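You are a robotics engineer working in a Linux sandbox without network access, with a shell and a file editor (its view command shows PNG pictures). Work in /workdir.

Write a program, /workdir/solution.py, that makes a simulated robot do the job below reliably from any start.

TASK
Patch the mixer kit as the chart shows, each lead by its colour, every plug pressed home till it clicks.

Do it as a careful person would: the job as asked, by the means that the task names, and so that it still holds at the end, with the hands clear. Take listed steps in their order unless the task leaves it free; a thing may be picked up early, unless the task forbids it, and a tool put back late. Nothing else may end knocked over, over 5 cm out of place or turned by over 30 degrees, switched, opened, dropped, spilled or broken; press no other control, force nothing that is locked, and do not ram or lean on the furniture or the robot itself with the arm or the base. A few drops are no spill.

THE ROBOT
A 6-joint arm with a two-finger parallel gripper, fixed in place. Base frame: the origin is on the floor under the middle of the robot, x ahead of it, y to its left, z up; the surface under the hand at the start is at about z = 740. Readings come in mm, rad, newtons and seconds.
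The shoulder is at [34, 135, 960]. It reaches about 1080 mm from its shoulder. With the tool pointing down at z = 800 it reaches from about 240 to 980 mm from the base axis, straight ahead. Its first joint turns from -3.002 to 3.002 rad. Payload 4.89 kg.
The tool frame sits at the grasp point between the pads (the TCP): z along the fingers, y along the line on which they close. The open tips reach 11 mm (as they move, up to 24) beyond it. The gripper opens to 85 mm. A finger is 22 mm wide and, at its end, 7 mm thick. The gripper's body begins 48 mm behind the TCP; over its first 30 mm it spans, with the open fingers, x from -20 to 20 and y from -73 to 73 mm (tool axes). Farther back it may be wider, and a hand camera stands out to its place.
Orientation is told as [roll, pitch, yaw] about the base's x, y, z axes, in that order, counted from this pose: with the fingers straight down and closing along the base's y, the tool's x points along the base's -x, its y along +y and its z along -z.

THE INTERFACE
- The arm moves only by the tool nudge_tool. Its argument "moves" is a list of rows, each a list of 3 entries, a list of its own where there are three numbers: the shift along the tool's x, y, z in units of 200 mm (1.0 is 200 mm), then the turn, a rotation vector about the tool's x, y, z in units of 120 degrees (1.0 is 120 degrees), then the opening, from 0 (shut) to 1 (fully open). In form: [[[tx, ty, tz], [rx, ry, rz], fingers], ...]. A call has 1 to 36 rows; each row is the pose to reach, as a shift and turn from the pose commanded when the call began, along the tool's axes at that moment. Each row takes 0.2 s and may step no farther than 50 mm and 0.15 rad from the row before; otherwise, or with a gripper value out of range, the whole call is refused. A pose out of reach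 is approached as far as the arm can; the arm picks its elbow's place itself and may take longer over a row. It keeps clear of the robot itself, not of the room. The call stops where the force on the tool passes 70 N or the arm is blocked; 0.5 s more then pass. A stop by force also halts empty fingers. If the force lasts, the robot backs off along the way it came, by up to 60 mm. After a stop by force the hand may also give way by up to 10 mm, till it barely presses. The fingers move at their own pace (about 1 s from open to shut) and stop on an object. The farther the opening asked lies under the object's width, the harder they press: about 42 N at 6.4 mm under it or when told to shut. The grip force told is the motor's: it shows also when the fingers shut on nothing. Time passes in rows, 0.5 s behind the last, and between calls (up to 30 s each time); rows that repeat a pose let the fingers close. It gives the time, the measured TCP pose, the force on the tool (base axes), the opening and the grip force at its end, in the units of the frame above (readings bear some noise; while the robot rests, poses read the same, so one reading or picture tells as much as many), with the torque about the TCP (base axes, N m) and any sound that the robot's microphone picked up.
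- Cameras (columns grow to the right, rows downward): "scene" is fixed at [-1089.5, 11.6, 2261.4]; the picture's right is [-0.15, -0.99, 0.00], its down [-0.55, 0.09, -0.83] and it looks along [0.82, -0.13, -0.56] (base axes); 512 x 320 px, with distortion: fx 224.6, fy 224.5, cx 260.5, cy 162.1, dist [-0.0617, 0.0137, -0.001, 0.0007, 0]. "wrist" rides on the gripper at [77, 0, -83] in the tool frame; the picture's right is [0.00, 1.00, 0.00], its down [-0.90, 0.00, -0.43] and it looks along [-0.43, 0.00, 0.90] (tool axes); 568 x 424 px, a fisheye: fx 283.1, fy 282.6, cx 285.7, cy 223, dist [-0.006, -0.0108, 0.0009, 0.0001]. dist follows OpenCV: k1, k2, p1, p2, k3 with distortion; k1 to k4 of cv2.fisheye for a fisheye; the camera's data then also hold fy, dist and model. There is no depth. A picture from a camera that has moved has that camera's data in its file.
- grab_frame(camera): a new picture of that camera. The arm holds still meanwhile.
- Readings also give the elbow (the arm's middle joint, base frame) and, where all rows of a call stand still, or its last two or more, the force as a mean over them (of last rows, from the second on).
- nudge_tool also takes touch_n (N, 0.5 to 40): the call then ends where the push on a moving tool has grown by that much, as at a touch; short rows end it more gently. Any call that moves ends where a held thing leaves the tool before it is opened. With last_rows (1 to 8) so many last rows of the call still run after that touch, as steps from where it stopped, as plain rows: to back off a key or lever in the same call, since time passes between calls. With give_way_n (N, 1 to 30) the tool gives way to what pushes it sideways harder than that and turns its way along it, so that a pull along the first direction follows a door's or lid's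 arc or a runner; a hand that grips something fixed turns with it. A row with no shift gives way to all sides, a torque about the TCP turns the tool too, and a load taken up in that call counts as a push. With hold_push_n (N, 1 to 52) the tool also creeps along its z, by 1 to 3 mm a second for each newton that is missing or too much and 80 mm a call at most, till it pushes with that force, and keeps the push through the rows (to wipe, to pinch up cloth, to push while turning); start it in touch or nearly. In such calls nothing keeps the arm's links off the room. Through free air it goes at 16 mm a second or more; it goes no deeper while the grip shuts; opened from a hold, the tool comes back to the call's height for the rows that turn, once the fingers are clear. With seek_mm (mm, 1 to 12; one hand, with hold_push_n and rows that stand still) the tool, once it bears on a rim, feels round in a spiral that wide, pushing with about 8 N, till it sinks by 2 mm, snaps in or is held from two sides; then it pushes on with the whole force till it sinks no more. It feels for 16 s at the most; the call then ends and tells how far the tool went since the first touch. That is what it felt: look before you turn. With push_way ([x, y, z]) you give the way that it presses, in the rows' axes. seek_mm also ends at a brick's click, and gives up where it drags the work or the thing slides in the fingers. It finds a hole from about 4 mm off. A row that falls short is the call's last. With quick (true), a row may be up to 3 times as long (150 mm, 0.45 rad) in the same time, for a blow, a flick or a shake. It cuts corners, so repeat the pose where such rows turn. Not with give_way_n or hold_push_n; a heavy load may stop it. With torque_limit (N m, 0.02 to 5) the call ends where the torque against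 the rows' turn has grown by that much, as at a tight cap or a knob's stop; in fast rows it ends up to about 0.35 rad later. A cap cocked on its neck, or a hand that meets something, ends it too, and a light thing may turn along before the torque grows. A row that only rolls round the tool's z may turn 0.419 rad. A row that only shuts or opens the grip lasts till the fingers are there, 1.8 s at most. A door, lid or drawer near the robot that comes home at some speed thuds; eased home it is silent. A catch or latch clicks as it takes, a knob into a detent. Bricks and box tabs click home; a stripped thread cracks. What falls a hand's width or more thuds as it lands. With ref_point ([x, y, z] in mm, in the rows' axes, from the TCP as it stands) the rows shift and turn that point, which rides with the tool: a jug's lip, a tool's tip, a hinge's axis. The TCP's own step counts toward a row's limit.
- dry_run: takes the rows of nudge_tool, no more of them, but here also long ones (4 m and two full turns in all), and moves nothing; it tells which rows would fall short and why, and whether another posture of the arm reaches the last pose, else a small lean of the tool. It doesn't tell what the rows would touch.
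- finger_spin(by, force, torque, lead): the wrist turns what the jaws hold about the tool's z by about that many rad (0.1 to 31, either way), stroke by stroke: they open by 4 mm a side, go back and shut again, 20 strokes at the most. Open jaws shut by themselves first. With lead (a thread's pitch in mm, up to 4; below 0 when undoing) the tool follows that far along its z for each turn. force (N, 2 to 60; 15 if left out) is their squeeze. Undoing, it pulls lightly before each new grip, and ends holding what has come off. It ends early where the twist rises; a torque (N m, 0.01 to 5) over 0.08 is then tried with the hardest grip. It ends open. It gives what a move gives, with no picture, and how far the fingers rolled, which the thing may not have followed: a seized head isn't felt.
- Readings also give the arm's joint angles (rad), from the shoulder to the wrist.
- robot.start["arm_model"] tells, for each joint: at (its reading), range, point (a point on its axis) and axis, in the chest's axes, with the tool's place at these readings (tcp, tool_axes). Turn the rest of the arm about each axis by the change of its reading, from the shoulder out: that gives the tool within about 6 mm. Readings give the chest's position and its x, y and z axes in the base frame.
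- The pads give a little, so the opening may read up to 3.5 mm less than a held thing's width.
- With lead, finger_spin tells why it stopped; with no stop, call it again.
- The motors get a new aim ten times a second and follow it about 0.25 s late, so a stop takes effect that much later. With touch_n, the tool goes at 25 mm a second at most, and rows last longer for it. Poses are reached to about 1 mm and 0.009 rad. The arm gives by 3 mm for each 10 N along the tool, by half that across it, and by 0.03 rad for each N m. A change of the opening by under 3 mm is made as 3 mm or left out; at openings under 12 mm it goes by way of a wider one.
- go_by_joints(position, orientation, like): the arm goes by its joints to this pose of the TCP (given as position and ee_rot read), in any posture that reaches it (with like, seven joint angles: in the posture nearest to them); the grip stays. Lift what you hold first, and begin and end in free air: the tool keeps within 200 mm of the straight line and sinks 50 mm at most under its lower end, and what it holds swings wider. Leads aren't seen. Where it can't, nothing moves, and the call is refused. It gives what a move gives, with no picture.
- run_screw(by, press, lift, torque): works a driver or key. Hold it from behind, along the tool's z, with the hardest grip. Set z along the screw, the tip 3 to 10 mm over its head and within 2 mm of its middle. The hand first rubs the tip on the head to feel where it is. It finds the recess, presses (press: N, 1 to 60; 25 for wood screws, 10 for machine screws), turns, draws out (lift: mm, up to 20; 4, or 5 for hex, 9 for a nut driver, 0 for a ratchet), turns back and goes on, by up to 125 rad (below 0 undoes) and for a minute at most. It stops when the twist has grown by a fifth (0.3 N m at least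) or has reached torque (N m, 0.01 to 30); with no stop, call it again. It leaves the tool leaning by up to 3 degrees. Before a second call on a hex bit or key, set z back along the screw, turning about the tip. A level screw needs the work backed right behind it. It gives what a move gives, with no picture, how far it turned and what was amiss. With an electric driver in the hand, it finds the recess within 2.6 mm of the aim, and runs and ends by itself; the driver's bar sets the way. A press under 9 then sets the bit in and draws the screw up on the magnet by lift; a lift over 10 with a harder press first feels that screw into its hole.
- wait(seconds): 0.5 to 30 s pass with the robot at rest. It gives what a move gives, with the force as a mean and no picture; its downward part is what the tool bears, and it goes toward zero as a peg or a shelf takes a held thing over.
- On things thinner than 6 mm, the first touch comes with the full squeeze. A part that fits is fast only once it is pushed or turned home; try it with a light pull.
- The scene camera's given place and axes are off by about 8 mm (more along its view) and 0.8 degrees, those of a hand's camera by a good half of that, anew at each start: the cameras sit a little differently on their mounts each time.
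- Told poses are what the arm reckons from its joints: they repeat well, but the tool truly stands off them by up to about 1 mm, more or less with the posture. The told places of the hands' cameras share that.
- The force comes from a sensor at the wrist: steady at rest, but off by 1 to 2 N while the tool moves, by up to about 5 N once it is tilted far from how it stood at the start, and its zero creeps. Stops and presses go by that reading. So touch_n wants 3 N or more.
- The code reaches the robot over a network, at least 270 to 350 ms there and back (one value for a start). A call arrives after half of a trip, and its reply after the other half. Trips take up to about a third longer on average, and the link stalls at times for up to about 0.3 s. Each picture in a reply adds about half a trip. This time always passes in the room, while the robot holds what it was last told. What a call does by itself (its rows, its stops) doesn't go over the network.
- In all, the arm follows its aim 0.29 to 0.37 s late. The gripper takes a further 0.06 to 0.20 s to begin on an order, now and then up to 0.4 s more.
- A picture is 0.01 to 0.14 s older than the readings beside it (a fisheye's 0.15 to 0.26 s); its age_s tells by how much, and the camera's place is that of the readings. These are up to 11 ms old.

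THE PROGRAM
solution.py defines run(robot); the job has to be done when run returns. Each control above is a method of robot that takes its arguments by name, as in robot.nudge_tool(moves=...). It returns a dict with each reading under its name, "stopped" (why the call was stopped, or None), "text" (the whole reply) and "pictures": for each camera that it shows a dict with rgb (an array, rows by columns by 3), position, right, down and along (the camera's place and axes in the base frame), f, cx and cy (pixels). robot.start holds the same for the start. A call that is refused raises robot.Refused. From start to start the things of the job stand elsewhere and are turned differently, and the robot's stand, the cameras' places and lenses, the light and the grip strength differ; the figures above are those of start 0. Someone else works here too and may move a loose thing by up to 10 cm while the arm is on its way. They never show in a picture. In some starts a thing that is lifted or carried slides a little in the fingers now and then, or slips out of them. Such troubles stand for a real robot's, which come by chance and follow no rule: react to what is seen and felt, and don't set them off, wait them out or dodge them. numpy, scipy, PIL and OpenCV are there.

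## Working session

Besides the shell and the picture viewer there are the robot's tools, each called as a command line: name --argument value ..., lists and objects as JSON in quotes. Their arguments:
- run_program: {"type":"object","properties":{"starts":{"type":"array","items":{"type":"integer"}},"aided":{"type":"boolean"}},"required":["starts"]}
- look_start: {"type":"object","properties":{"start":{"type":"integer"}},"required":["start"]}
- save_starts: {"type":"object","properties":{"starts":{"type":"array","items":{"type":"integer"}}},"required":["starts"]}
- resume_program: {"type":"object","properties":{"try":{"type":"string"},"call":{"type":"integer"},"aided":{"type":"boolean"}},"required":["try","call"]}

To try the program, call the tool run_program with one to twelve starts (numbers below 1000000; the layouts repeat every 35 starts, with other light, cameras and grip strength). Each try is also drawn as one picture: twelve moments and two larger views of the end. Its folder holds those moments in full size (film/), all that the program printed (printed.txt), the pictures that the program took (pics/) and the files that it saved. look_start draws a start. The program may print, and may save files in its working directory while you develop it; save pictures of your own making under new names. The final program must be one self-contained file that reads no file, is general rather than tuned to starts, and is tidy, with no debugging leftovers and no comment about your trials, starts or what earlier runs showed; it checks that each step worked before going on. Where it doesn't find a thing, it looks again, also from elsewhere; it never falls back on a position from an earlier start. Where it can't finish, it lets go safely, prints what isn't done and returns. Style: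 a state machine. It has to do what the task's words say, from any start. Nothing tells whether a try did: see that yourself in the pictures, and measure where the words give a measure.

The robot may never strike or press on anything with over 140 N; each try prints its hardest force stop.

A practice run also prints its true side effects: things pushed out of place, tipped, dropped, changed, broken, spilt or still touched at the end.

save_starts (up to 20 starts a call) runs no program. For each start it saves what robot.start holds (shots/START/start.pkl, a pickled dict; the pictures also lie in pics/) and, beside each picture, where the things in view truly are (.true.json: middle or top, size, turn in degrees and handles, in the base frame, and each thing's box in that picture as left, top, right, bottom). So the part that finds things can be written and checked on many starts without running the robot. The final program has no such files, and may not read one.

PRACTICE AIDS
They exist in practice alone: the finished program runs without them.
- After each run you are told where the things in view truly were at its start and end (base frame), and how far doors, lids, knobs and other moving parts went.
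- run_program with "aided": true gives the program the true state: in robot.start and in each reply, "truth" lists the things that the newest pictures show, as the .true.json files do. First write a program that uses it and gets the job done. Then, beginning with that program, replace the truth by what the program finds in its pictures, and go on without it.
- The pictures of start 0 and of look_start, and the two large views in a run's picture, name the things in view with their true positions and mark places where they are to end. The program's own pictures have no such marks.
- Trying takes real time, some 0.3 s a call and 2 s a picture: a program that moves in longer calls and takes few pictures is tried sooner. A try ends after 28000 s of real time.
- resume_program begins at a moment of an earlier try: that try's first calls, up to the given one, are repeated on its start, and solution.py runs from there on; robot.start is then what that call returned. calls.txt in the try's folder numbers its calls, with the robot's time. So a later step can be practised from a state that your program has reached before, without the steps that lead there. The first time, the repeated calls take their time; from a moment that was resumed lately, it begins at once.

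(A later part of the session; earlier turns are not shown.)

```bash
cd /workdir && cat src/60_job.py
```

```text
# ---------------------------------------------------------------- the job

# The leads are patched from right to left, and the hand leans away from those that are done (degrees from u).
LEANS = {"CAMERA A": 180, "CAMERA B": 180, "CAMERA C": -90, "ENCODER": -90, "ROUTER": -90,
         "IN 1": 180, "IN 2": 180, "IN 3": 180, "PROGRAM": -90, "NETWORK": -90}
SEARCH_STATIONS = ((-170, 110), (500, 110), (160, -120), (-130, -110), (450, -110), (-330, 60), (660, 60), (160, 110))
WORK_AREA = ((-460.0, -335.0), (790.0, 400.0))
SKY, LEASH = 235.0, 300.0
TRIES = (8, 16)

# The held plug's way from over its free end to its socket, with the cable nearly taut: share of the way and height.
TOW_ARC = ((0.0, 262.0), (0.38, 240.0), (0.7, 188.0), (0.92, 125.0))


class Job:
    """The state machine: each state is a method that returns the next state, or None at the end."""

    def __init__(self, robot):
        self.hand = Hand(robot)
        self.picture = robot.start.get("pictures", {}).get("wrist")
        self.kit = self.room = self.view = self.chart_colours = None
        self.routes, self.last_seen = {}, {}
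        self.attempts = collections.Counter()
        self.colour = self.socket = self.plug = self.grasp = self.laid = None
        self.neighbours, self.close_views = [], []
        self.side = self.mouth = self.rim = self.held = None
        self.misses = self.sweeps = self.regrips = 0
        self.holds, self.mistaken, self.awkward, self.shifty = {}, [], [], []
        self.landings, self.fumbles = collections.Counter(), 0

    # ---- ways of moving and looking

    @property
    def front(self):
        return self.kit.pose[3] - math.pi / 2

    @property
    def tether(self):
        """The socket that holds the other end of the lead in work, if any."""
        return next((name for name in self.routes[self.colour] if name in self.room.seated), None)

    @property
    def holding(self):
        return self.hand.gap == 0 and self.hand.width > 1.0

    @property
    def has_plug(self):
        """Whether the fingers lie flat on the plug's sides."""
        return self.holding and abs(self.hand.width - self.plug.breadth) < 1.5

    def clear_path(self, goals, open_air=()):
        """The poses through the goals, or None; the legs in open_air also keep above the leads."""
        poses, gap = [self.hand.pose], round(max(self.hand.width, self.hand.gap))
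        least = min(-1.0, self.room.clearance(poses[0], gap) - 2)
        for leg, goal in enumerate(goals):
            part = between(poses[-1], goal)
            canopy = leg in open_air and bool(self.room.seated)
            if any(self.room.clearance(pose, gap, canopy) < (-1.0 if leg else least) for pose in part):
                return None
            poses += part
        if self.hand.gap == 0 and self.tether is not None:
            spans = np.linalg.norm([p - self.kit.socket(self.tether) - 40 * UP for p, _ in poses], axis=1)
            if spans.max() > max(LEASH, spans[0] + 5):
                return None
        return poses[1:] if self.hand.can_follow(poses[1:]) else None

    def follow_first(self, ways):
        """Follow the first clear one of some (goals, legs in open air); False if none is clear or the arm stops."""
        for goals, open_air in ways:
            poses = self.clear_path(goals, open_air)
            if poses is not None:
                return self.hand.follow(poses)
        note("no way")
        return False

    def travel(self, goal, gap):
        """Take the empty hand to a pose through free air: straight if that is clear, else up, across and down."""
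        start, sky = self.hand.pose, self.kit.table + SKY
        home = viewing_pose(self.kit.world([160, -40, 0]), 400, self.front)
        ways = [([lifted(start, sky), lifted(goal, sky), goal], [1]),
                ([raised(start, 60), lifted(goal, sky), goal], [1]), ([lifted(start, sky), raised(goal, 60), goal], [1]),
                ([lifted(start, sky), home, lifted(goal, sky), goal], [1, 2]),
                ([raised(start, 60), home, raised(goal, 60), goal], []), ([home, raised(goal, 60), goal], [])]
        if start[0][2] > self.kit.table + 75:
            ways.insert(0, ([goal], [0]) if goal[0][2] > self.kit.table + 75 else ([raised(goal, 45), goal], [0]))
        self.hand.gap = gap
        return self.follow_first(ways)

    def bring(self, goal):
        """Take the held plug to a pose, over the seated plugs."""
        start, table = self.hand.pose, self.kit.table
        ways = []
        for height, share in itertools.product((200, 240, 160), (0.4, 0.15, 0.7)):
            midway = at_height(start[0] + share * (goal[0] - start[0]), table + height)
            ways += [([raised(start, 35), (midway, R), lifted(goal, table + height), goal], [])
                     for R in (start[1], halfway(start, goal), goal[1])]
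        return self.follow_first(ways)

    def arch(self, pose, height):
        """Poses that take the held plug from a low pose to upright over the other end of its lead.

        There the hand can turn without winding the cable round itself."""
        grasp, foot = self.grasp, at_height(self.kit.socket(self.tether), self.kit.table)
        face, (way, _, top) = pose[0] + pose[1] @ grasp.face, (pose[1] @ grasp.axes).T
        out = at_height(face - foot, 0.0)
        if way[2] < -0.7:
            aside = heading(bearing(top) + math.copysign(math.pi / 2, cross(top, out)[2]))
            return [raised(pose, 80), grasp.holding(foot + 115 * aside + 0.92 * height * UP, -UP, heading(bearing(top)))]
        ahead = heading(bearing(way))
        return [(pose[0] + 35 * UP - 0.04 * out, pose[1]),
                grasp.holding(foot + 0.72 * out + 0.62 * height * UP, unit(ahead - UP), unit(ahead + UP)),
                grasp.holding(foot + 45 * ahead + height * UP, -UP, ahead)]

    def swing(self, goal):
        """Take the held plug of a lead whose other end is seated to a pose."""
        ways = [(self.arch(self.hand.pose, height) + self.arch(goal, height)[::-1] + [goal], []) for height in (290, 240)]
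        poses = next(filter(None, itertools.starmap(self.clear_path, ways)), None)
        if poses is not None:
            return self.hand.follow(poses)
        note("no swing")
        return self.bring(goal)

    def hang_ways(self, spot, way, top):
        """Ways to lift the loose lead till it hangs and to take it over a spot, round the front of the board."""
        start, kit = self.hand.pose, self.kit
        here = self.grasp.tip(start)
        u, v, _ = kit.local(here)
        corner = kit.world([u, min(v, -130.0), 0])
        inward = unit(at_height(-here, 0.0))
        for facing, lower, drawn_in in itertools.product(((way, top), (-UP, inward)), (0, 50), (0.0, 0.25, 0.6)):
            places = [at_height(here + drawn_in * (corner - here), kit.table + 480 - lower),
                      at_height(corner + drawn_in * (spot - corner), kit.table + 450 - lower)]
            yield [raised(start, 50), *[self.grasp.holding(place, *facing) for place in places],
                   self.grasp.holding(at_height(spot, kit.table + 380), way, top)]

    def tow(self, hover):
        """Take the first plug of a lead to its socket so that the other one is left in front, its cable stretched."""
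        kit, grasp = self.kit, self.grasp
        second = next(name for name in self.routes[self.colour] if name != self.socket)
        places = [place for place in landing_places(self.room, self.colour, self.socket, self.neighbours)
                  if plan_plugging(self.room, place, NO_SPHERES, second) is not None]
        skipped = self.landings[self.colour] % max(len(places), 1)
        self.landings[self.colour] += 1
        for place, away in itertools.product(places[skipped:] + places[:skipped], (2.1, 2.8, 1.6)):
            out = place.angles[0]
            top = heading(out - math.copysign(away, wrap(out - self.side)))
            arc = [grasp.holding(at_height(place.face + share * (self.mouth - place.face), kit.table + height), -UP, top)
                   for share, height in TOW_ARC]
            if min(self.room.clearance(pose, 20) for pose in arc) < 0 or not self.hand.can_reach(arc[0]):
                continue
            arc[-1] = grasp.holding(arc[-1][0] + arc[-1][1] @ grasp.face, -UP, heading(self.side))
            for goals in self.hang_ways(place.face, -UP, top):
                poses = self.clear_path(goals + arc + [hover])
                if poses is not None:
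                    note("tow", kit.local(place.face), math.degrees(bearing(top @ kit.axes)), len(poses))
                    self.last_seen[self.colour] = place.middle
                    return self.hand.follow(poses)
        note("no tow")
        return self.bring(hover)

    def look_at(self, target, distance, sides, slant):
        """A picture of a target from the first of the sides that the arm can get to, or None."""
        for extra, side in itertools.product((0, 50), sides):
            pose = viewing_pose(target, distance + extra, side, slant)
            if self.room.clearance(pose, LOOK_GAP, canopy=bool(self.room.seated)) > 5 and self.travel(pose, LOOK_GAP):
                return self.hand.look()
        return None

    def side_view(self, plug, side):
        """A close picture of a lying plug from its left (1) or right (-1), or None."""
        across, points = heading(plug.angles[0] + side * math.pi / 2), plug.along(np.array([4.0, -14.0, -42.0])) + 4 * UP
        lens_sides = plug.angles[0] + np.array([0, 0.6, 1.3, 2.0, 2.6, -0.5]) * side
        for (aside, height), lens_side in itertools.product(((105, 205), (115, 260), (55, 230), (60, 300)), lens_sides):
            slant = max(0.0, math.atan2(aside * across @ heading(lens_side), height))
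            pose = viewing_pose(plug.middle, 0.0, lens_side, slant)
            pose = (pose[0] + aside * across + height * UP, pose[1])
            sight = View(self.picture, pose, 0.0, self.hand.mount)
            if (sight.shows(points).all() and self.room.in_sight(sight.place, points)
                    and self.room.clearance(pose, LOOK_GAP, bool(self.room.seated)) > 0 and self.travel(pose, LOOK_GAP)):
                return self.hand.look()
        return None

    def loose_plugs(self, view, centre, reach):
        """The plugs on the table round a centre, the clearest first, less what has proved to be something else."""
        found = [item for colour in LEADS
                 for item in spot_plugs(view, colour, self.kit, centre, reach, hidden=self.room.mask(view, colour))]
        return [plug for score, plug in sorted(found, key=lambda item: -item[0])
                if score > 0.7 and np.all(np.diff([WORK_AREA[0], self.kit.local(plug.middle)[:2], WORK_AREA[1]], axis=0) > 0)
                and count_near(plug.middle, self.mistaken) < 2]

    def plan(self, plug, neighbours, cables=NO_SPHERES):
        """(cost, grasp, plug as laid), or None; the last is None where the plug can go straight to its socket."""
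        litter, failures = np.vstack([plug_litter(neighbours), cables]), count_near(plug.middle, self.awkward)
        plan = plan_plugging(self.room, plug, litter, self.socket) if failures == 0 else None
        if plan is not None:
            return plan[0] + np.linalg.norm(plug.face - self.kit.socket(self.socket)) / 200, plan[1], None
        grasps = moving_grasps(self.room, plug, litter, failures)
        plan = plan_laying(self.room, [grasp for _, grasp in grasps], neighbours, self.socket, self.tether) if grasps else None
        return plan and (20 + grasps[0][0] + 5 * failures + np.linalg.norm(plug.face) / 200, *plan)

    # ---- states

    def find_kit(self):
        hand = self.hand
        view = View(hand.robot.start["pictures"]["wrist"], hand.pose, hand.width)
        for spare in ([600, 200], [550, -100], [450, 450], [700, 100], [600, 200]):
            outline = board_outline(view)
            middle = at_height(spare, TABLE_GUESS) if outline is None else outline[0]
            hand.go(viewing_pose(middle, 400, bearing(middle) + math.pi), gap=LOOK_GAP)
            view = hand.look()
            outline = board_outline(view)
            if outline is None:
                continue
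            middle, _, angle = outline
            side = angle - math.copysign(math.pi / 2, heading(angle + math.pi / 2) @ middle)
            hand.go(viewing_pose(middle, 330, side))
            self.view = hand.look()
            self.kit = recognise_kit(self.view)
            if self.kit is not None:
                self.room = Room(self.kit)
                return self.calibrate
            view = self.view
        return self.finish

    def calibrate(self):
        views = [self.view]
        for u, distance, side, slant in ((110, 225, -1.2, 0.25), (160, 200, 0, 0), (160, 230, 0, 0.55), (220, 225, 1.2, 0.25)):
            views.append(self.look_at(self.kit.world([u, 50, 45]), distance, [self.front + side], slant))
        views = [view for view in views if view is not None]
        for reach in (12.0, 3.0):
            sightings = sight_sockets(views, self.kit, reach)
            self.kit, self.hand.mount, miss = fit_kit(sightings, self.kit, self.hand.mount)
        self.room.kit = self.kit
        note("kit", self.kit.pose, miss, len(sightings), "base", self.kit.local([0, 0, 740]))
        return self.find_chart

    def find_chart(self):
        for u, distance, side, slant in ((160, 330, 0, 0.7), (160, 400, 0, 0.8), (100, 360, -0.4, 0.6), (220, 360, 0.4, 0.6)):
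            self.view = self.look_at(self.kit.world([u, 320, 130]), distance, [self.front + side], slant)
            found = self.view and locate_chart(self.view, self.kit)
            if found:
                self.room.chart, self.chart_colours = found
                return self.read_chart
        return self.finish

    def read_chart(self):
        chart, views = self.room.chart, [self.view]
        for across, up, distance in ((-110, 175, 230), (110, 175, 230), (-110, 100, 230), (110, 100, 230), (0, 150, 280)):
            view = self.look_at(chart.at(float(across), float(up)), distance, [bearing(-chart.back)], 0.8)
            views += [view] if view else []
            routes = read_routes(views, chart, self.chart_colours)
            if routes is not None:
                self.routes = dict(sorted(routes.items(), key=lambda route: -SOCKETS[route[1][1]][1][0]))
                note("routes", self.routes, len(views))
                return self.next_plug
        return self.finish

    def next_plug(self):
        for tries, (colour, sockets) in itertools.product(TRIES, self.routes.items()):
            socket = next((name for name in sockets if name not in self.room.seated), None)
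            if socket is not None and self.attempts[socket] < tries:
                self.colour, self.socket = colour, socket
                self.attempts[socket] += 1
                self.fumbles += 1
                note("=====", colour, socket)
                return self.unplug if self.tether is not None and self.fumbles > 3 else self.search
        return self.finish

    def search(self):
        stations = [self.kit.world([u, v, 0]) for u, v in SEARCH_STATIONS]
        if self.colour in self.last_seen:
            known = at_height(self.last_seen[self.colour], self.kit.table)
            stations = [known] + sorted(stations, key=lambda station: np.linalg.norm(station - known))
        for station in stations[:4] if self.tether else stations:
            view = self.look_at(station, 360, self.front + np.array([0, 0.8, -0.8, 1.6, -1.6]), 0.1)
            if view is None:
                continue
            found = self.loose_plugs(view, station, 280)
            self.last_seen.update({plug.colour: plug.middle for plug in found[::-1]})
            plans = [(self.plan(plug, [other for other in found if other is not plug]), plug)
                     for plug in found if plug.colour == self.colour]
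            plans = [((plan[0] if plan else 50) + 12 * count_near(plug.middle, self.mistaken), plug)
                     for plan, plug in plans if plan or self.room.support(plug.face) == self.kit.table]
            note("search", self.kit.local(station)[:2], [self.kit.local(p.middle)[:2].round() for p in found if p.colour == self.colour], [c for c, _ in plans])
            if plans:
                self.view, self.plug = view, min(plans, key=lambda item: item[0])[1]
                self.neighbours = [other for other in found if other is not self.plug]
                return self.measure
        note("NOT FOUND", truth=self)
        if self.tether is not None:
            return self.unplug
        self.attempts[self.socket] += 3
        return self.next_plug

    def measure(self):
        spotted = self.plug
        self.close_views = [view for view in (self.side_view(spotted, side) for side in (1, -1)) if view is not None]
        if self.close_views:
            self.plug, share = fit_any_roll([self.view] + self.close_views, level_by_parallax(spotted, self.view, self.close_views))
            note("measured", share, len(self.close_views), math.degrees(wrap(self.plug.angles[0] - self.kit.pose[3])), math.degrees(self.plug.angles[2]), plug=self.plug)
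            self.neighbours = [fit_plug([self.view] + self.close_views, other, 0.3)[0]
                               if np.linalg.norm(other.middle - spotted.middle) < 60 else other for other in self.neighbours]
            cables = cable_litter([self.view] + self.close_views, self.plug, self.kit.table)
            plan = self.plan(self.plug, self.neighbours, cables) if share > 0.6 else None
            note(" litter", len(cables), plan and plan[0])
            if plan is not None:
                _, self.grasp, self.laid = plan
                return self.pick_up
        self.mistaken.append(spotted.middle)
        return self.next_plug

    def unplug(self):
        """The lead's free plug can't be had: take the seated one out again, so as to draw the free one forward."""
        hand, socket = self.hand, self.tether
        pose, grasp = self.holds[socket]
        note("UNPLUG", socket)
        self.fumbles = 0
        if not self.travel(backed_off(pose, 60), grasp.plug.breadth + 12) or not hand.go(pose, step=5, touch_n=8):
            note("UNPLUG BLOCKED", hand.reply["stopped"])
            hand.go(backed_off(hand.pose, 50))
            return self.next_plug
        hand.grip(0)
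        hand.shift(35 * UP, step=2.0)
        self.grasp, self.plug = grasp, grasp.plug
        note(" pulled", hand.width, hand.force, hand.reply["stopped"], hand.reply.get("heard"))
        if not self.has_plug:
            return self.let_go
        self.socket = socket
        self.room.unseat(socket)
        return self.carry

    def pick_up(self):
        hand = self.hand
        note("grasp", math.degrees(self.grasp.tilt), self.grasp.gap, self.laid is not None, self.grasp.by_cable)
        if not self.travel(self.grasp.above(25), self.grasp.gap):
            note("TRAVEL FAILED", hand.reply["stopped"])
            self.awkward.append(self.plug.middle)
            return self.next_plug
        view = hand.look()
        plug, share = fit_plug([view], self.plug, 2.0)
        if share < 0.3 or np.linalg.norm(plug.middle - self.plug.middle) > 4:
            note("MOVED", share, plug.face - self.plug.face)
            self.shifty.append(self.plug.middle)
            if count_near(self.plug.middle, self.shifty, 3.0) < 2:
                return self.next_plug
        else:
            self.plug = fit_plug(self.close_views + [view], self.plug, 0.05)[0]
        self.plug = settled(self.plug, self.kit.table)
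        self.grasp = self.grasp.onto(self.plug)
        if not hand.go(self.grasp.above(8), self.grasp.pose, step=8, touch_n=4):
            note("TOUCHED", hand.pose[0] - self.grasp.pose[0], hand.force)
            if hand.pose[0][2] > self.grasp.pose[0][2] + 5:
                return self.fumble
            hand.shift(1.0 * UP)
        return self.close_fingers

    def close_fingers(self):
        hand, plug = self.hand, self.plug
        hand.grip(0)
        flat = plug.kind != "bnc" and not self.grasp.by_cable
        if flat and self.holding and min(abs(hand.width - plug.breadth), abs(hand.width - plug.depth)) > 0.5:
            note("CANTED", hand.width)
            hand.grip(hand.width + 5)
            hand.grip(0)
        self.grasp.taken_at(hand.pose)
        note("gripped", hand.width, hand.reply["grasp_force"], plug=plug)
        if flat and abs(hand.width - plug.depth) < abs(hand.width - plug.breadth):
            self.grasp.plug = self.plug = Plug(self.colour, plug.face, plug.angles + [0, 0, math.pi / 2])
        widest = 8.0 if self.grasp.by_cable else math.hypot(plug.breadth, plug.depth * flat) + 1.5
        if not self.holding or hand.width > widest:
            return self.fumble
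        if self.laid is not None:
            return self.lay_down
        return self.carry if self.has_plug else self.put_back

    def fumble(self):
        self.awkward.append(self.plug.middle)
        return self.let_go

    def put_back(self):
        """The hold will not do for plugging in: find a place to lay the plug and take it anew."""
        if not self.holding:
            return self.let_go
        plan = plan_laying(self.room, [self.grasp], self.neighbours, self.socket, self.tether)
        note("PUT BACK", plan is not None)
        self.laid = plan and plan[1]
        return self.lay_down

    def lay_down(self):
        hand, laid = self.hand, self.laid
        if laid is not None:
            above = raised(self.grasp.holding(laid.face, laid.way, UP), 20)
            if self.tether is None:
                spots = [at_height(laid.face - out * self.kit.v, self.kit.table + 85) for out in (140, 90, 40)]
                ways = [(goals + [self.grasp.holding(spot, laid.way, UP), above], [])
                        for spot in spots for goals in self.hang_ways(spot, laid.way, UP)]
                if not self.follow_first(ways) and self.holding:
                    self.bring(above)
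            else:
                self.swing(above)
        if self.holding:
            tip = self.grasp.tip(hand.pose)
            hand.go(raised(hand.pose, self.room.support(tip) - tip[2]), step=6, touch_n=4)
        return self.let_go

    def let_go(self):
        hand = self.hand
        note("let go", hand.width, hand.reply["stopped"])
        self.last_seen[self.colour] = hand.pose[0]
        hand.grip(self.grasp.gap)
        hand.shift(60 * UP)
        note("laid", snap=self)
        return self.next_plug

    def carry(self):
        side = plugging_side(self.room, self.grasp, self.socket)
        if side is None:
            return self.put_back
        kit, self.side, self.held = self.kit, side[1], self.grasp
        self.mouth, self.rim = kit.socket(self.socket), None
        self.misses = self.sweeps = self.regrips = 0
        hover = self.grasp.over(self.mouth, self.side, 28)
        arrived = self.tow(hover) if self.tether is None else self.swing(hover)
        note("hover", math.degrees(wrap(self.side - kit.pose[3])), self.hand.width, self.hand.force, self.hand.reply["stopped"])
        return self.aim if arrived and self.has_plug else self.put_back

    def aim(self):
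        """Look at the held plug and the socket together, and set the one over the other."""
        hand, before = self.hand, self.held
        hand.go(before.over(self.mouth, self.side, 12), step=5, touch_n=5)
        view = hand.look()
        slip, match = find_slip(view, self.grasp)
        note("aim", slip[:2], math.degrees(slip[2]), match, grasp=self.grasp)
        if not self.has_plug or match < 0.5 or abs(slip[2]) > 0.11 + 0.03 * self.attempts[self.socket]:
            return self.withdraw
        slight = np.linalg.norm(self.grasp.after(slip).tip(hand.pose) - self.grasp.tip(hand.pose)) < 2.5
        self.held = self.grasp.after(slip * (0.5 if slight and self.rim is None else 1.0))
        sight = find_mouth(view, self.kit, self.socket, self.side)
        if sight is not None and self.rim is None:
            self.mouth = view.place + sight * (sight @ (self.mouth - view.place))
        elif sight is not None:
            self.mouth = view.place + sight * (self.held.tip(self.rim)[2] - view.place[2]) / sight[2]
        note(" mouth", sight is not None, (self.mouth - self.kit.socket(self.socket)) @ self.kit.axes)
        return self.enter

    @property
    def depth(self):
        """How far the held plug's tip is under the socket's mouth."""
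        return self.mouth[2] - self.held.tip(self.hand.pose)[2]

    def enter(self):
        hand = self.hand
        hand.clicked = False
        hand.go(self.held.over(self.mouth, self.side, 3), step=5, touch_n=5)
        hand.go(self.held.over(self.mouth, self.side, -7), step=1.5, touch_n=6)
        note(" enter", self.depth, hand.force @ self.kit.axes)
        if self.depth < -2.8 and not hand.clicked:
            return self.sweep
        if self.depth < 1.5 and self.misses >= 1:
            hand.press_down(7, np.zeros((3, 3)), seek_mm=4)
            note(" SEEK", self.depth, (self.held.tip(hand.pose) - self.mouth) @ self.kit.axes, hand.reply["stopped"])
        return self.press_home if hand.clicked or self.depth >= 1.5 else self.missed

    def sweep(self):
        """A cable lies across the socket: brush it off the plate with the plug's nose."""
        hand = self.hand
        self.sweeps += 1
        note(" SWEEP", self.sweeps)
        hand.shift(8 * UP)
        if self.sweeps > 3 or not self.has_plug:
            return self.withdraw
        way = heading(self.side + math.pi * (1.0, 0.5, 1.5)[self.sweeps - 1])
        beside = self.mouth - 13 * way
        if hand.go(self.held.over(beside, self.side, 10), self.held.over(beside, self.side, 1.5), step=4, touch_n=4):
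            hand.go(self.held.over(self.mouth + 20 * way, self.side, 1.5), self.held.over(self.mouth, self.side, 1.5), step=5, touch_n=6)
        hand.shift(8 * UP)
        return self.aim

    def missed(self):
        """The tip came down on the plate beside the hole, which at least tells the plate's height."""
        hand = self.hand
        self.misses += 1
        note(" MISSED", self.misses)
        hand.ease()
        touch = raised(hand.pose, 0.3)
        self.rim = touch if self.rim is None or touch[0][2] > self.rim[0][2] else self.rim
        hand.shift((max(self.depth, 0) + 6) * UP)
        return self.aim if self.misses < 3 and self.has_plug else self.withdraw

    def press_home(self):
        hand, lean, start = self.hand, heading(self.side), self.depth
        back = (self.mouth - self.held.tip(hand.pose)) @ lean * lean
        centring = np.outer(np.minimum(np.arange(1, 9) / 3, 1), 0.7 * back)
        sway = np.outer([0, 1, 1, 0, -1, -1, 0, 0], lean)
        depths = [start]
        for force, shifts in ((14, centring), (20, 0 * sway), (26, 0 * sway), (26, 2 * sway), (32, 3 * sway), (38, 0 * sway), (44, 0 * sway)):
            stalled = force > 26 and self.regrips == 0 and depths[-1] - depths[-3] < 0.5
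            if hand.clicked or stalled or self.depth > self.plug.shape["nose"] + 3:
                break
            if force > 20 and self.regrips == 0 and self.depth < min(start + 1, 3.5):
                return self.missed
            hand.press_down(force, shifts)
            depths.append(self.depth)
            note(" push", force, self.depth, (self.held.tip(hand.pose) - self.mouth)[:2] @ self.kit.axes[:2, :2], hand.force @ self.kit.axes, hand.reply.get("heard"))
        hand.ease()
        if hand.clicked:
            return self.release
        return self.regrip if self.depth > 4.5 and self.regrips < 2 else self.withdraw

    def regrip(self):
        """The plug sticks part way in: let it stand up by itself in the socket, and take it anew."""
        hand = self.hand
        self.regrips += 1
        hand.grip(self.plug.breadth + 6)
        hand.go(self.grasp.over(self.mouth, self.side, 4.5 - self.plug.shape["nose"]), step=3, touch_n=8)
        hand.grip(0)
        self.held = self.grasp
        note(" REGRIP", hand.width, hand.force)
        return self.press_home if self.has_plug else self.let_go

    def withdraw(self):
        hand = self.hand
        hand.ease()
        hand.shift((max(self.depth, 0) + 30) * UP, step=5)
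        note("WITHDRAW", hand.width, hand.force)
        return self.put_back

    def release(self):
        hand = self.hand
        self.room.seat(self.socket, self.colour)
        self.holds[self.socket], self.fumbles = (self.grasp.over(self.mouth, self.side, -self.plug.shape["nose"]), self.grasp), 0
        hand.grip(self.plug.breadth + 14)
        free = hand.go(backed_off(hand.pose, 50), lifted(backed_off(hand.pose, 50), self.kit.table + SKY), step=5, touch_n=5)
        note("released", free, hand.force, hand.reply["stopped"], hand.pose[0][2] - self.kit.table, snap=self)
        return self.next_plug

    def finish(self):
        """Take the hand clear and say what is not done."""
        if self.room is not None:
            self.travel(viewing_pose(self.kit.world([160, 40, 0]), 470, self.front), FULL_GAP)
        undone = [f"the {colour} lead in {socket}" for colour, sockets in self.routes.items()
                  for socket in sockets if socket not in self.room.seated]
        if not self.routes:
            print("Nothing is patched:", "the kit was not found." if self.room is None else "the chart could not be read.")
        elif undone:
            print("Not plugged in:", ", ".join(undone))
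        return None


def run(robot):
    state = Job(robot).find_kit
    while state is not None:
        state = state()
```

```bash
cd /workdir && cat src/10_base.py src/20_kit.py src/50_hand.py
```

```text
import collections
import copy
import functools
import itertools
import math
import re

import cv2
import numpy as np
from scipy import ndimage
from scipy.optimize import least_squares
from scipy.spatial.transform import Rotation

UP = np.array([0.0, 0.0, 1.0])

# ---------------------------------------------------------------- geometry


def unit(v):
    v = np.asarray(v, float)
    return v / np.linalg.norm(v)


def heading(angle):
    return np.array([math.cos(angle), math.sin(angle), 0.0])


def bearing(v):
    return math.atan2(v[1], v[0])


def wrap(angle):
    return (angle + math.pi) % (2 * math.pi) - math.pi


def cross(a, b):
    return np.array([a[1] * b[2] - a[2] * b[1], a[2] * b[0] - a[0] * b[2], a[0] * b[1] - a[1] * b[0]])


def turn(rotvec):
    return cv2.Rodrigues(np.asarray(rotvec, float))[0]


def rotvec_of(R):
    return Rotation.from_matrix(R).as_rotvec()


def nearest_rotation(M):
    u, _, vt = np.linalg.svd(M)
    return u @ vt


def at_height(p, z):
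    return np.array([p[0], p[1], z], float)


def count_near(point, places, reach=15.0):
    return sum(np.linalg.norm(point - place) < reach for place in places)


def tool_pose(reply):
    R = Rotation.from_euler("xyz", reply["ee_rot"]).as_matrix() @ np.diag([-1.0, 1.0, -1.0])
    return np.array(reply["position"], float), R


# ---------------------------------------------------------------- the arm's kinematics

SHOULDER = np.array([60.0, 0.0, 960.0])
UPPER_ARM, FOREARM, SIDE_OFFSET, WRIST_LINK, HAND_LENGTH = 425.0, 392.0, 134.0, 100.0, 242.0
JOINT_RANGE = np.array([[-2.6, 2.6], [-1.2, 1.7], [0.22, 2.66], [-1.0, 4.5], [0.3, 2.84], [-3.02, 3.02]])


def arm_plane(p, z):
    """Turn of the first joint, the shoulder's axis and the second wrist axis for a TCP and a finger direction."""
    w = p - HAND_LENGTH * z - SHOULDER
    q0 = bearing(w) - math.asin(min(1.0, SIDE_OFFSET / max(math.hypot(w[0], w[1]), 1.0)))
    side = heading(q0 + math.pi / 2)
    return q0, side, unit(cross(z, side))


def wrist_roll(p, R):
    link = arm_plane(p, R[:, 2])[2]
    return math.atan2(cross(R[:, 0], link) @ R[:, 2], -link @ R[:, 0])


def joints_for(p, R):
    """The six joint angles with the elbow up, or None where the pose is out of easy reach."""
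    z = R[:, 2]
    q0, side, link = arm_plane(p, z)
    out = heading(q0)
    w = p - HAND_LENGTH * z - WRIST_LINK * link - SHOULDER
    a, b = w @ out, w[2]
    c = (a * a + b * b - UPPER_ARM ** 2 - FOREARM ** 2) / (2 * UPPER_ARM * FOREARM)
    if abs(c) > 1 or a < 120:
        return None
    elbow = math.acos(c)
    lift = math.atan2(a, b) - math.atan2(FOREARM * math.sin(elbow), UPPER_ARM + FOREARM * c)
    q = np.array([q0, lift, elbow, lift + elbow - math.atan2(-link[2], link @ out),
                  math.acos(np.clip(z @ side, -1, 1)), wrist_roll(p, R)])
    return q if np.all((q > JOINT_RANGE[:, 0]) & (q < JOINT_RANGE[:, 1])) else None


def between(start, end, pivot=np.zeros(3), step=40.0, angle=0.13):
    """Poses from start to end: the pivot (tool frame) goes straight, and the last joint stays in its range."""
    (p0, R0), (p1, R1) = start, end
    a, b = p0 + R0 @ pivot, p1 + R1 @ pivot
    roll0, roll1 = wrist_roll(p0, R0), wrist_roll(p1, R1)
    axis = cross(R0[:, 2], R1[:, 2])
    swing = axis / max(np.linalg.norm(axis), 1e-9) * math.atan2(np.linalg.norm(axis), R0[:, 2] @ R1[:, 2])
    twist = rotvec_of((turn(swing) @ R0).T @ R1)[2]
    if abs(twist - (roll1 - roll0)) > math.pi:
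        twist -= math.copysign(2 * math.pi, twist)
    turned = math.hypot(np.linalg.norm(swing), twist)
    n = max(1, math.ceil(max((np.linalg.norm(b - a) + turned * np.linalg.norm(pivot)) / step, turned / angle)))
    poses = []
    for t in np.arange(1, n + 1) / n:
        R = turn(swing * t) @ R0 @ turn(UP * twist * t)
        poses.append((a + (b - a) * t - R @ pivot, R))
    return poses


def halfway(start, end):
    poses = between(start, end)
    return poses[(len(poses) - 1) // 2][1]


# ---------------------------------------------------------------- the hand's camera

LENS_PLACE = np.array([77.0, 0.0, -83.0])
LENS_AXES = nearest_rotation(np.array([[0, 1, 0], [-0.9023, 0, -0.4313], [-0.4313, 0, 0.9023]]).T)


def viewing_pose(target, distance, lens_side, slant=0.0):
    """Tool pose that shows the target in the part of the picture that the fingers leave free.

    The camera stands on the lens_side (a bearing) of the hand and sees the target from a direction
    that leans by slant from the vertical, toward that side."""
    side = heading(lens_side)
    eye = target + distance * (math.cos(slant) * UP + math.sin(slant) * side)
    lean = slant + 0.24
    along = -math.cos(lean) * UP - math.sin(lean) * side
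    down = math.sin(lean) * UP - math.cos(lean) * side
    R = np.column_stack([cross(down, along), down, along]) @ LENS_AXES.T
    return eye - R @ LENS_PLACE, R


class View:
    """A picture of the hand's camera with its geometry, from the tool's pose and the fingers' gap."""

    def __init__(self, picture, pose, gap, mount=np.zeros(6)):
        self.rgb = np.asarray(picture["rgb"])
        self.pose, self.gap = pose, gap
        self.told_place, self.told_axes = pose[0] + pose[1] @ LENS_PLACE, pose[1] @ LENS_AXES
        self.focal = np.array([picture["f"], picture["fy"]])
        self.centre = np.array([picture["cx"], picture["cy"]])
        self.dist = np.array(picture["dist"])
        self.remount(mount)

    def remount(self, mount):
        """Apply the error of the camera's mount: a shift and a turn in the camera's own axes."""
        self.place = self.told_place + self.told_axes @ mount[:3]
        self.axes = self.told_axes @ turn(mount[3:])

    def _stretch(self, theta):
        t, k = theta * theta, self.dist
        return 1 + t * (k[0] + t * (k[1] + t * (k[2] + t * k[3])))

    def project(self, points):
        q = (np.asarray(points, float) - self.place) @ self.axes
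        r = np.hypot(q[..., 0], q[..., 1]) + 1e-9
        theta = np.minimum(np.arctan2(r, q[..., 2]), 1.5)
        return q[..., :2] * (theta * self._stretch(theta) / r)[..., None] * self.focal + self.centre

    def rays(self, pixels):
        m = (np.asarray(pixels, float) - self.centre) / self.focal
        r = np.linalg.norm(m, axis=-1) + 1e-9
        theta = r
        for _ in range(5):
            theta = r / self._stretch(theta)
        return np.concatenate([m * (np.sin(theta) / r)[..., None], np.cos(theta)[..., None]], -1) @ self.axes.T

    def on_level(self, pixels, z):
        d = self.rays(pixels)
        return self.place + d * ((z - self.place[2]) / np.minimum(d[..., 2], -1e-3))[..., None]

    def shows(self, points):
        """Whether points fall inside the lens's circle and clear of the hand."""
        uv = self.project(points)
        u, v = uv[..., 0], uv[..., 1]
        off = np.abs(u - self.centre[0])
        inside = (u > 2) & (u < self.rgb.shape[1] - 3) & (v > 2) & (np.linalg.norm(uv - self.centre, axis=-1) < 282)
        point, lens = [(q - self.pose[0]) @ self.pose[1] for q in (np.asarray(points), self.place)]
        share = np.clip((lens[0] + 14) / np.maximum(lens[0] - point[..., 0], 1.0), 0, 1)
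        between_pads = (np.abs(lens[1] + share * (point[..., 1] - lens[1])) < self.gap / 2 - 1) & (v < 385)
        return inside & (between_pads | (v < np.where(off < 105, 240, 305)))

    def sample(self, points, image=None):
        """The picture's values at a 2-d array of points."""
        uv = self.project(points).astype(np.float32)
        image = self.rgb.astype(np.float32) if image is None else image
        return cv2.remap(image, uv[..., 0], uv[..., 1], cv2.INTER_LINEAR, borderMode=cv2.BORDER_REPLICATE)

    def balanced(self):
        """The picture in units of the table top's colour."""
        rgb = self.rgb.astype(np.float32)
        some = rgb[20:300:4, 80:490:4].reshape(-1, 3)
        grey = some[np.ptp(some, axis=1) < 0.3 * some.max(axis=1)]
        grey = grey if len(grey) > 50 else some
        light = grey.sum(axis=1)
        return rgb / np.median(grey[light >= np.percentile(light, 60)], axis=0).astype(np.float32)


def grid(centre, right, down, half_width, half_height, pitch):
    """Points of a plane, laid out like the pixels of a picture."""
    a = np.arange(-round(half_width / pitch), round(half_width / pitch) + 1) * pitch
    b = np.arange(-round(half_height / pitch), round(half_height / pitch) + 1) * pitch
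    return centre + a[None, :, None] * right + b[:, None, None] * down


def peak_of(score):
    """Height and sub-pixel (column, row) of the highest value."""
    row, col = np.unravel_index(np.argmax(score), score.shape)

    def vertex(line, i):
        if i in (0, len(line) - 1):
            return float(i)
        return i + 0.5 * (line[i - 1] - line[i + 1]) / min(line[i - 1] - 2 * line[i] + line[i + 1], -1e-9)

    return float(score[row, col]), np.array([vertex(score[row], col), vertex(score[:, col], row)])


# ---------------------------------------------------------------- the kit

# Kit frame: origin on the table under camera A's socket, u along the front row, v toward the mixer.
SOCKETS = {
    "CAMERA A": ("bnc", (0.0, 0.0, 40.0)),
    "CAMERA B": ("bnc", (80.0, 0.0, 40.0)),
    "CAMERA C": ("bnc", (160.0, 0.0, 40.0)),
    "ENCODER": ("hdmi", (246.0, 0.0, 40.0)),
    "ROUTER": ("rj45", (332.0, 0.0, 40.0)),
    "IN 1": ("bnc", (56.0, 123.0, 52.0)),
    "IN 2": ("bnc", (108.0, 123.0, 52.0)),
    "IN 3": ("bnc", (160.0, 123.0, 52.0)),
    "PROGRAM": ("hdmi", (218.0, 123.0, 52.0)),
    "NETWORK": ("rj45", (276.0, 123.0, 52.0)),
}
HOLES = {"bnc": (10.0, 10.0), "hdmi": (15.5, 6.0), "rj45": (13.0, 9.5)}
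PLATE_SIDE = 28.0
BOARD = (-60.0, 390.0, -60.0, 180.0, 9.0)
TABLE_GUESS = 740.0


class Kit:
    def __init__(self, pose):
        self.pose = np.array(pose, float)
        self.origin, self.table = self.pose[:3], self.pose[2]
        self.u, self.v = heading(pose[3]), heading(pose[3] + math.pi / 2)
        self.axes = np.column_stack([self.u, self.v, UP])

    def world(self, local):
        return self.origin + np.asarray(local, float) @ self.axes.T

    def local(self, points):
        return (np.asarray(points, float) - self.origin) @ self.axes

    def socket(self, name):
        return self.world(SOCKETS[name][1])

    def middle(self):
        return self.world([(BOARD[0] + BOARD[1]) / 2, (BOARD[2] + BOARD[3]) / 2, 40.0])


def board_outline(view):
    """Smallest rectangle round the wooden board in a view: middle, sides and bearing of the long side."""
    hsv = cv2.cvtColor(view.balanced(), cv2.COLOR_RGB2HSV)
    wood = (hsv[..., 0] > 22) & (hsv[..., 0] < 44) & (hsv[..., 1] > 0.3) & (hsv[..., 2] > 0.45)
    wood = ndimage.binary_opening(wood, iterations=2)
    pixels = np.argwhere(wood)[:, ::-1]
    points = view.on_level(pixels, TABLE_GUESS + BOARD[4])
    points = points[np.linalg.norm(points[:, :2], axis=1) < 1200, :2]
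    if len(points) < 150:
        return None
    cells = ((points + 1200) / 8).astype(int)
    plan = np.zeros((301, 301), bool)
    plan[cells[:, 0], cells[:, 1]] = True
    labels = ndimage.label(ndimage.binary_dilation(plan, iterations=3))[0][cells[:, 0], cells[:, 1]]
    points = points[labels == np.bincount(labels).argmax()]
    middle, (a, b), angle = cv2.minAreaRect(points.astype(np.float32))
    return at_height(middle, TABLE_GUESS), (max(a, b), min(a, b)), math.radians(angle + (90 if a < b else 0))


def socket_pattern(kind, offsets):
    """Brightness of a socket's light plate with its hole, at some offsets (u, v) from its middle."""
    x, y = np.abs(offsets[..., 0]), np.abs(offsets[..., 1])
    w, h = HOLES[kind]
    hole = np.hypot(x, y) - w / 2 if kind == "bnc" else np.maximum(x - w / 2, y - h / 2)
    plate = np.minimum(PLATE_SIDE / 2 - np.maximum(x, y), hole)
    return (0.5 + 0.5 * np.tanh(plate / 0.7)).astype(np.float32)


def match_pattern(patch, pattern):
    return peak_of(cv2.matchTemplate(*[a - cv2.GaussianBlur(a, (0, 0), 6) for a in (patch, pattern)], cv2.TM_CCOEFF_NORMED))


def find_socket(view, kit, name, reach):
    """Match quality and pixel of a socket, looked for within reach of where the kit's pose puts it."""
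    pitch = 0.5
    centre = kit.socket(name)
    if not view.shows(grid(centre, kit.u, kit.v, 18.0, 18.0, 18.0)).all():
        return 0.0, None
    patch = view.sample(grid(centre, kit.u, kit.v, 17 + reach, 17 + reach, pitch))[..., 0]
    quality, at = match_pattern(patch, socket_pattern(SOCKETS[name][0], grid(np.zeros(2), *np.eye(2), 17, 17, pitch)))
    shift = at * pitch - reach
    return quality, view.project(centre + shift[0] * kit.u + shift[1] * kit.v)


def sight_sockets(views, kit, reach):
    found = [(view, name, *find_socket(view, kit, name, reach)) for view in views for name in SOCKETS]
    return [(view, name, pixel) for view, name, quality, pixel in found if quality > 0.6]


def fit_kit(sightings, kit, mount):
    """Kit pose and camera mount that explain the sightings best, and the typical miss in pixels."""
    views = {id(view): view for view, _, _ in sightings}.values()

    def misses(x):
        for view in views:
            view.remount(x[4:])
        trial = Kit(x[:4])
        pixels = [view.project(trial.socket(name)) - pixel for view, name, pixel in sightings]
        return np.concatenate(pixels + [x[4:7] / 15, x[7:] / 0.03, [(x[2] - TABLE_GUESS) / 2]])

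    fit = least_squares(misses, np.concatenate([kit.pose, mount]), loss="soft_l1", f_scale=0.5, x_scale="jac")
    miss = np.percentile(np.abs(misses(fit.x)[:-7]), 80)
    return Kit(fit.x[:4]), fit.x[4:], miss


def recognise_kit(view):
    """The kit's pose from a view of the whole board, or None."""
    outline = board_outline(view)
    if outline is None:
        return None
    middle, _, angle = outline
    guesses = []
    for yaw in (angle, angle + math.pi):
        kit = Kit([*middle, yaw])
        kit = Kit([*(2 * middle - kit.middle())[:2], TABLE_GUESS, yaw])
        guesses.append((sight_sockets([view], kit, 16.0), kit))
    sightings, kit = max(guesses, key=lambda guess: len(guess[0]))
    if len(sightings) < 6:
        return None
    kit, _, miss = fit_kit(sightings, kit, np.zeros(6))
    return kit if miss < 1.0 else None



# ---------------------------------------------------------------- moving the hand

FULL_GAP, LOOK_GAP = 85.0, 30.0
GIVE = np.array([0.15, 0.15, 0.3])


class Hand:
    """The robot's controls in terms of poses in the base frame."""

    def __init__(self, robot):
        self.robot = robot
        self.reply = robot.start
        self.gap = self.reply["finger_gap"]
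        self.mount = np.zeros(6)
        self.clicked = self.popped = False

    @property
    def pose(self):
        return tool_pose(self.reply)

    @property
    def force(self):
        return np.array(self.reply.get("mean force", self.reply["wrist_force"]), float)

    @property
    def width(self):
        return self.reply["finger_gap"]

    def rows(self, poses):
        p0, R0 = self.pose
        return [[(R0.T @ (p - p0) / 200).tolist(), (rotvec_of(R0.T @ R) / math.radians(120)).tolist(),
                 min(1.0, self.gap / FULL_GAP)] for p, R in poses]

    def can_follow(self, poses):
        """Whether the arm gets through the poses without meeting the robot's own body."""
        return "would fall short" not in self.robot.dry_run(moves=self.rows(poses[::-math.ceil(len(poses) / 36)][::-1]))

    def can_reach(self, pose):
        poses = between(self.pose, pose, step=120.0, angle=0.4)
        return not re.search(rf"^[^(]*\b{len(poses)}\b", self.robot.dry_run(moves=self.rows(poses)).get("would fall short", ""))

    def follow(self, poses, gap=None, **options):
        """Run through the poses; False if the robot stopped on the way or fell short."""
        self.gap = self.gap if gap is None else gap
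        for i in range(0, len(poses), 36):
            self.reply = self.robot.nudge_tool(moves=self.rows(poses[i:i + 36]), **options)
            heard = str(self.reply.get("heard"))
            self.clicked |= "snap" in heard or "click" in heard
            self.popped |= "pop" in heard
            if self.reply["stopped"] or np.linalg.norm(self.pose[0] - poses[i:i + 36][-1][0]) > 10:
                return False
        return True

    def go(self, *goals, gap=None, step=40.0, **options):
        poses = [self.pose]
        for goal in goals:
            poses += between(poses[-1], goal, step=step)
        return self.follow(poses[1:], gap, **options)

    def shift(self, by, **options):
        p, R = self.pose
        return self.go((p + by, R), **options)

    def grip(self, gap):
        self.follow([self.pose], gap)

    def press_down(self, force, shifts=np.zeros((8, 3)), **options):
        """Bear down with a force while the hand goes through some level shifts."""
        p, R = self.pose
        self.follow([(p + shift, R) for shift in shifts], hold_push_n=force, push_way=(-R[2]).tolist(), **options)

    def ease(self):
        """Let the arm's springiness off, so that the tool stays where it is but no longer pushes."""
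        R = self.pose[1]
        self.shift(R @ (GIVE * (self.force @ R)))

    def look(self):
        return View(self.robot.grab_frame(camera="wrist")["pictures"]["wrist"], self.pose, self.width, self.mount)
```

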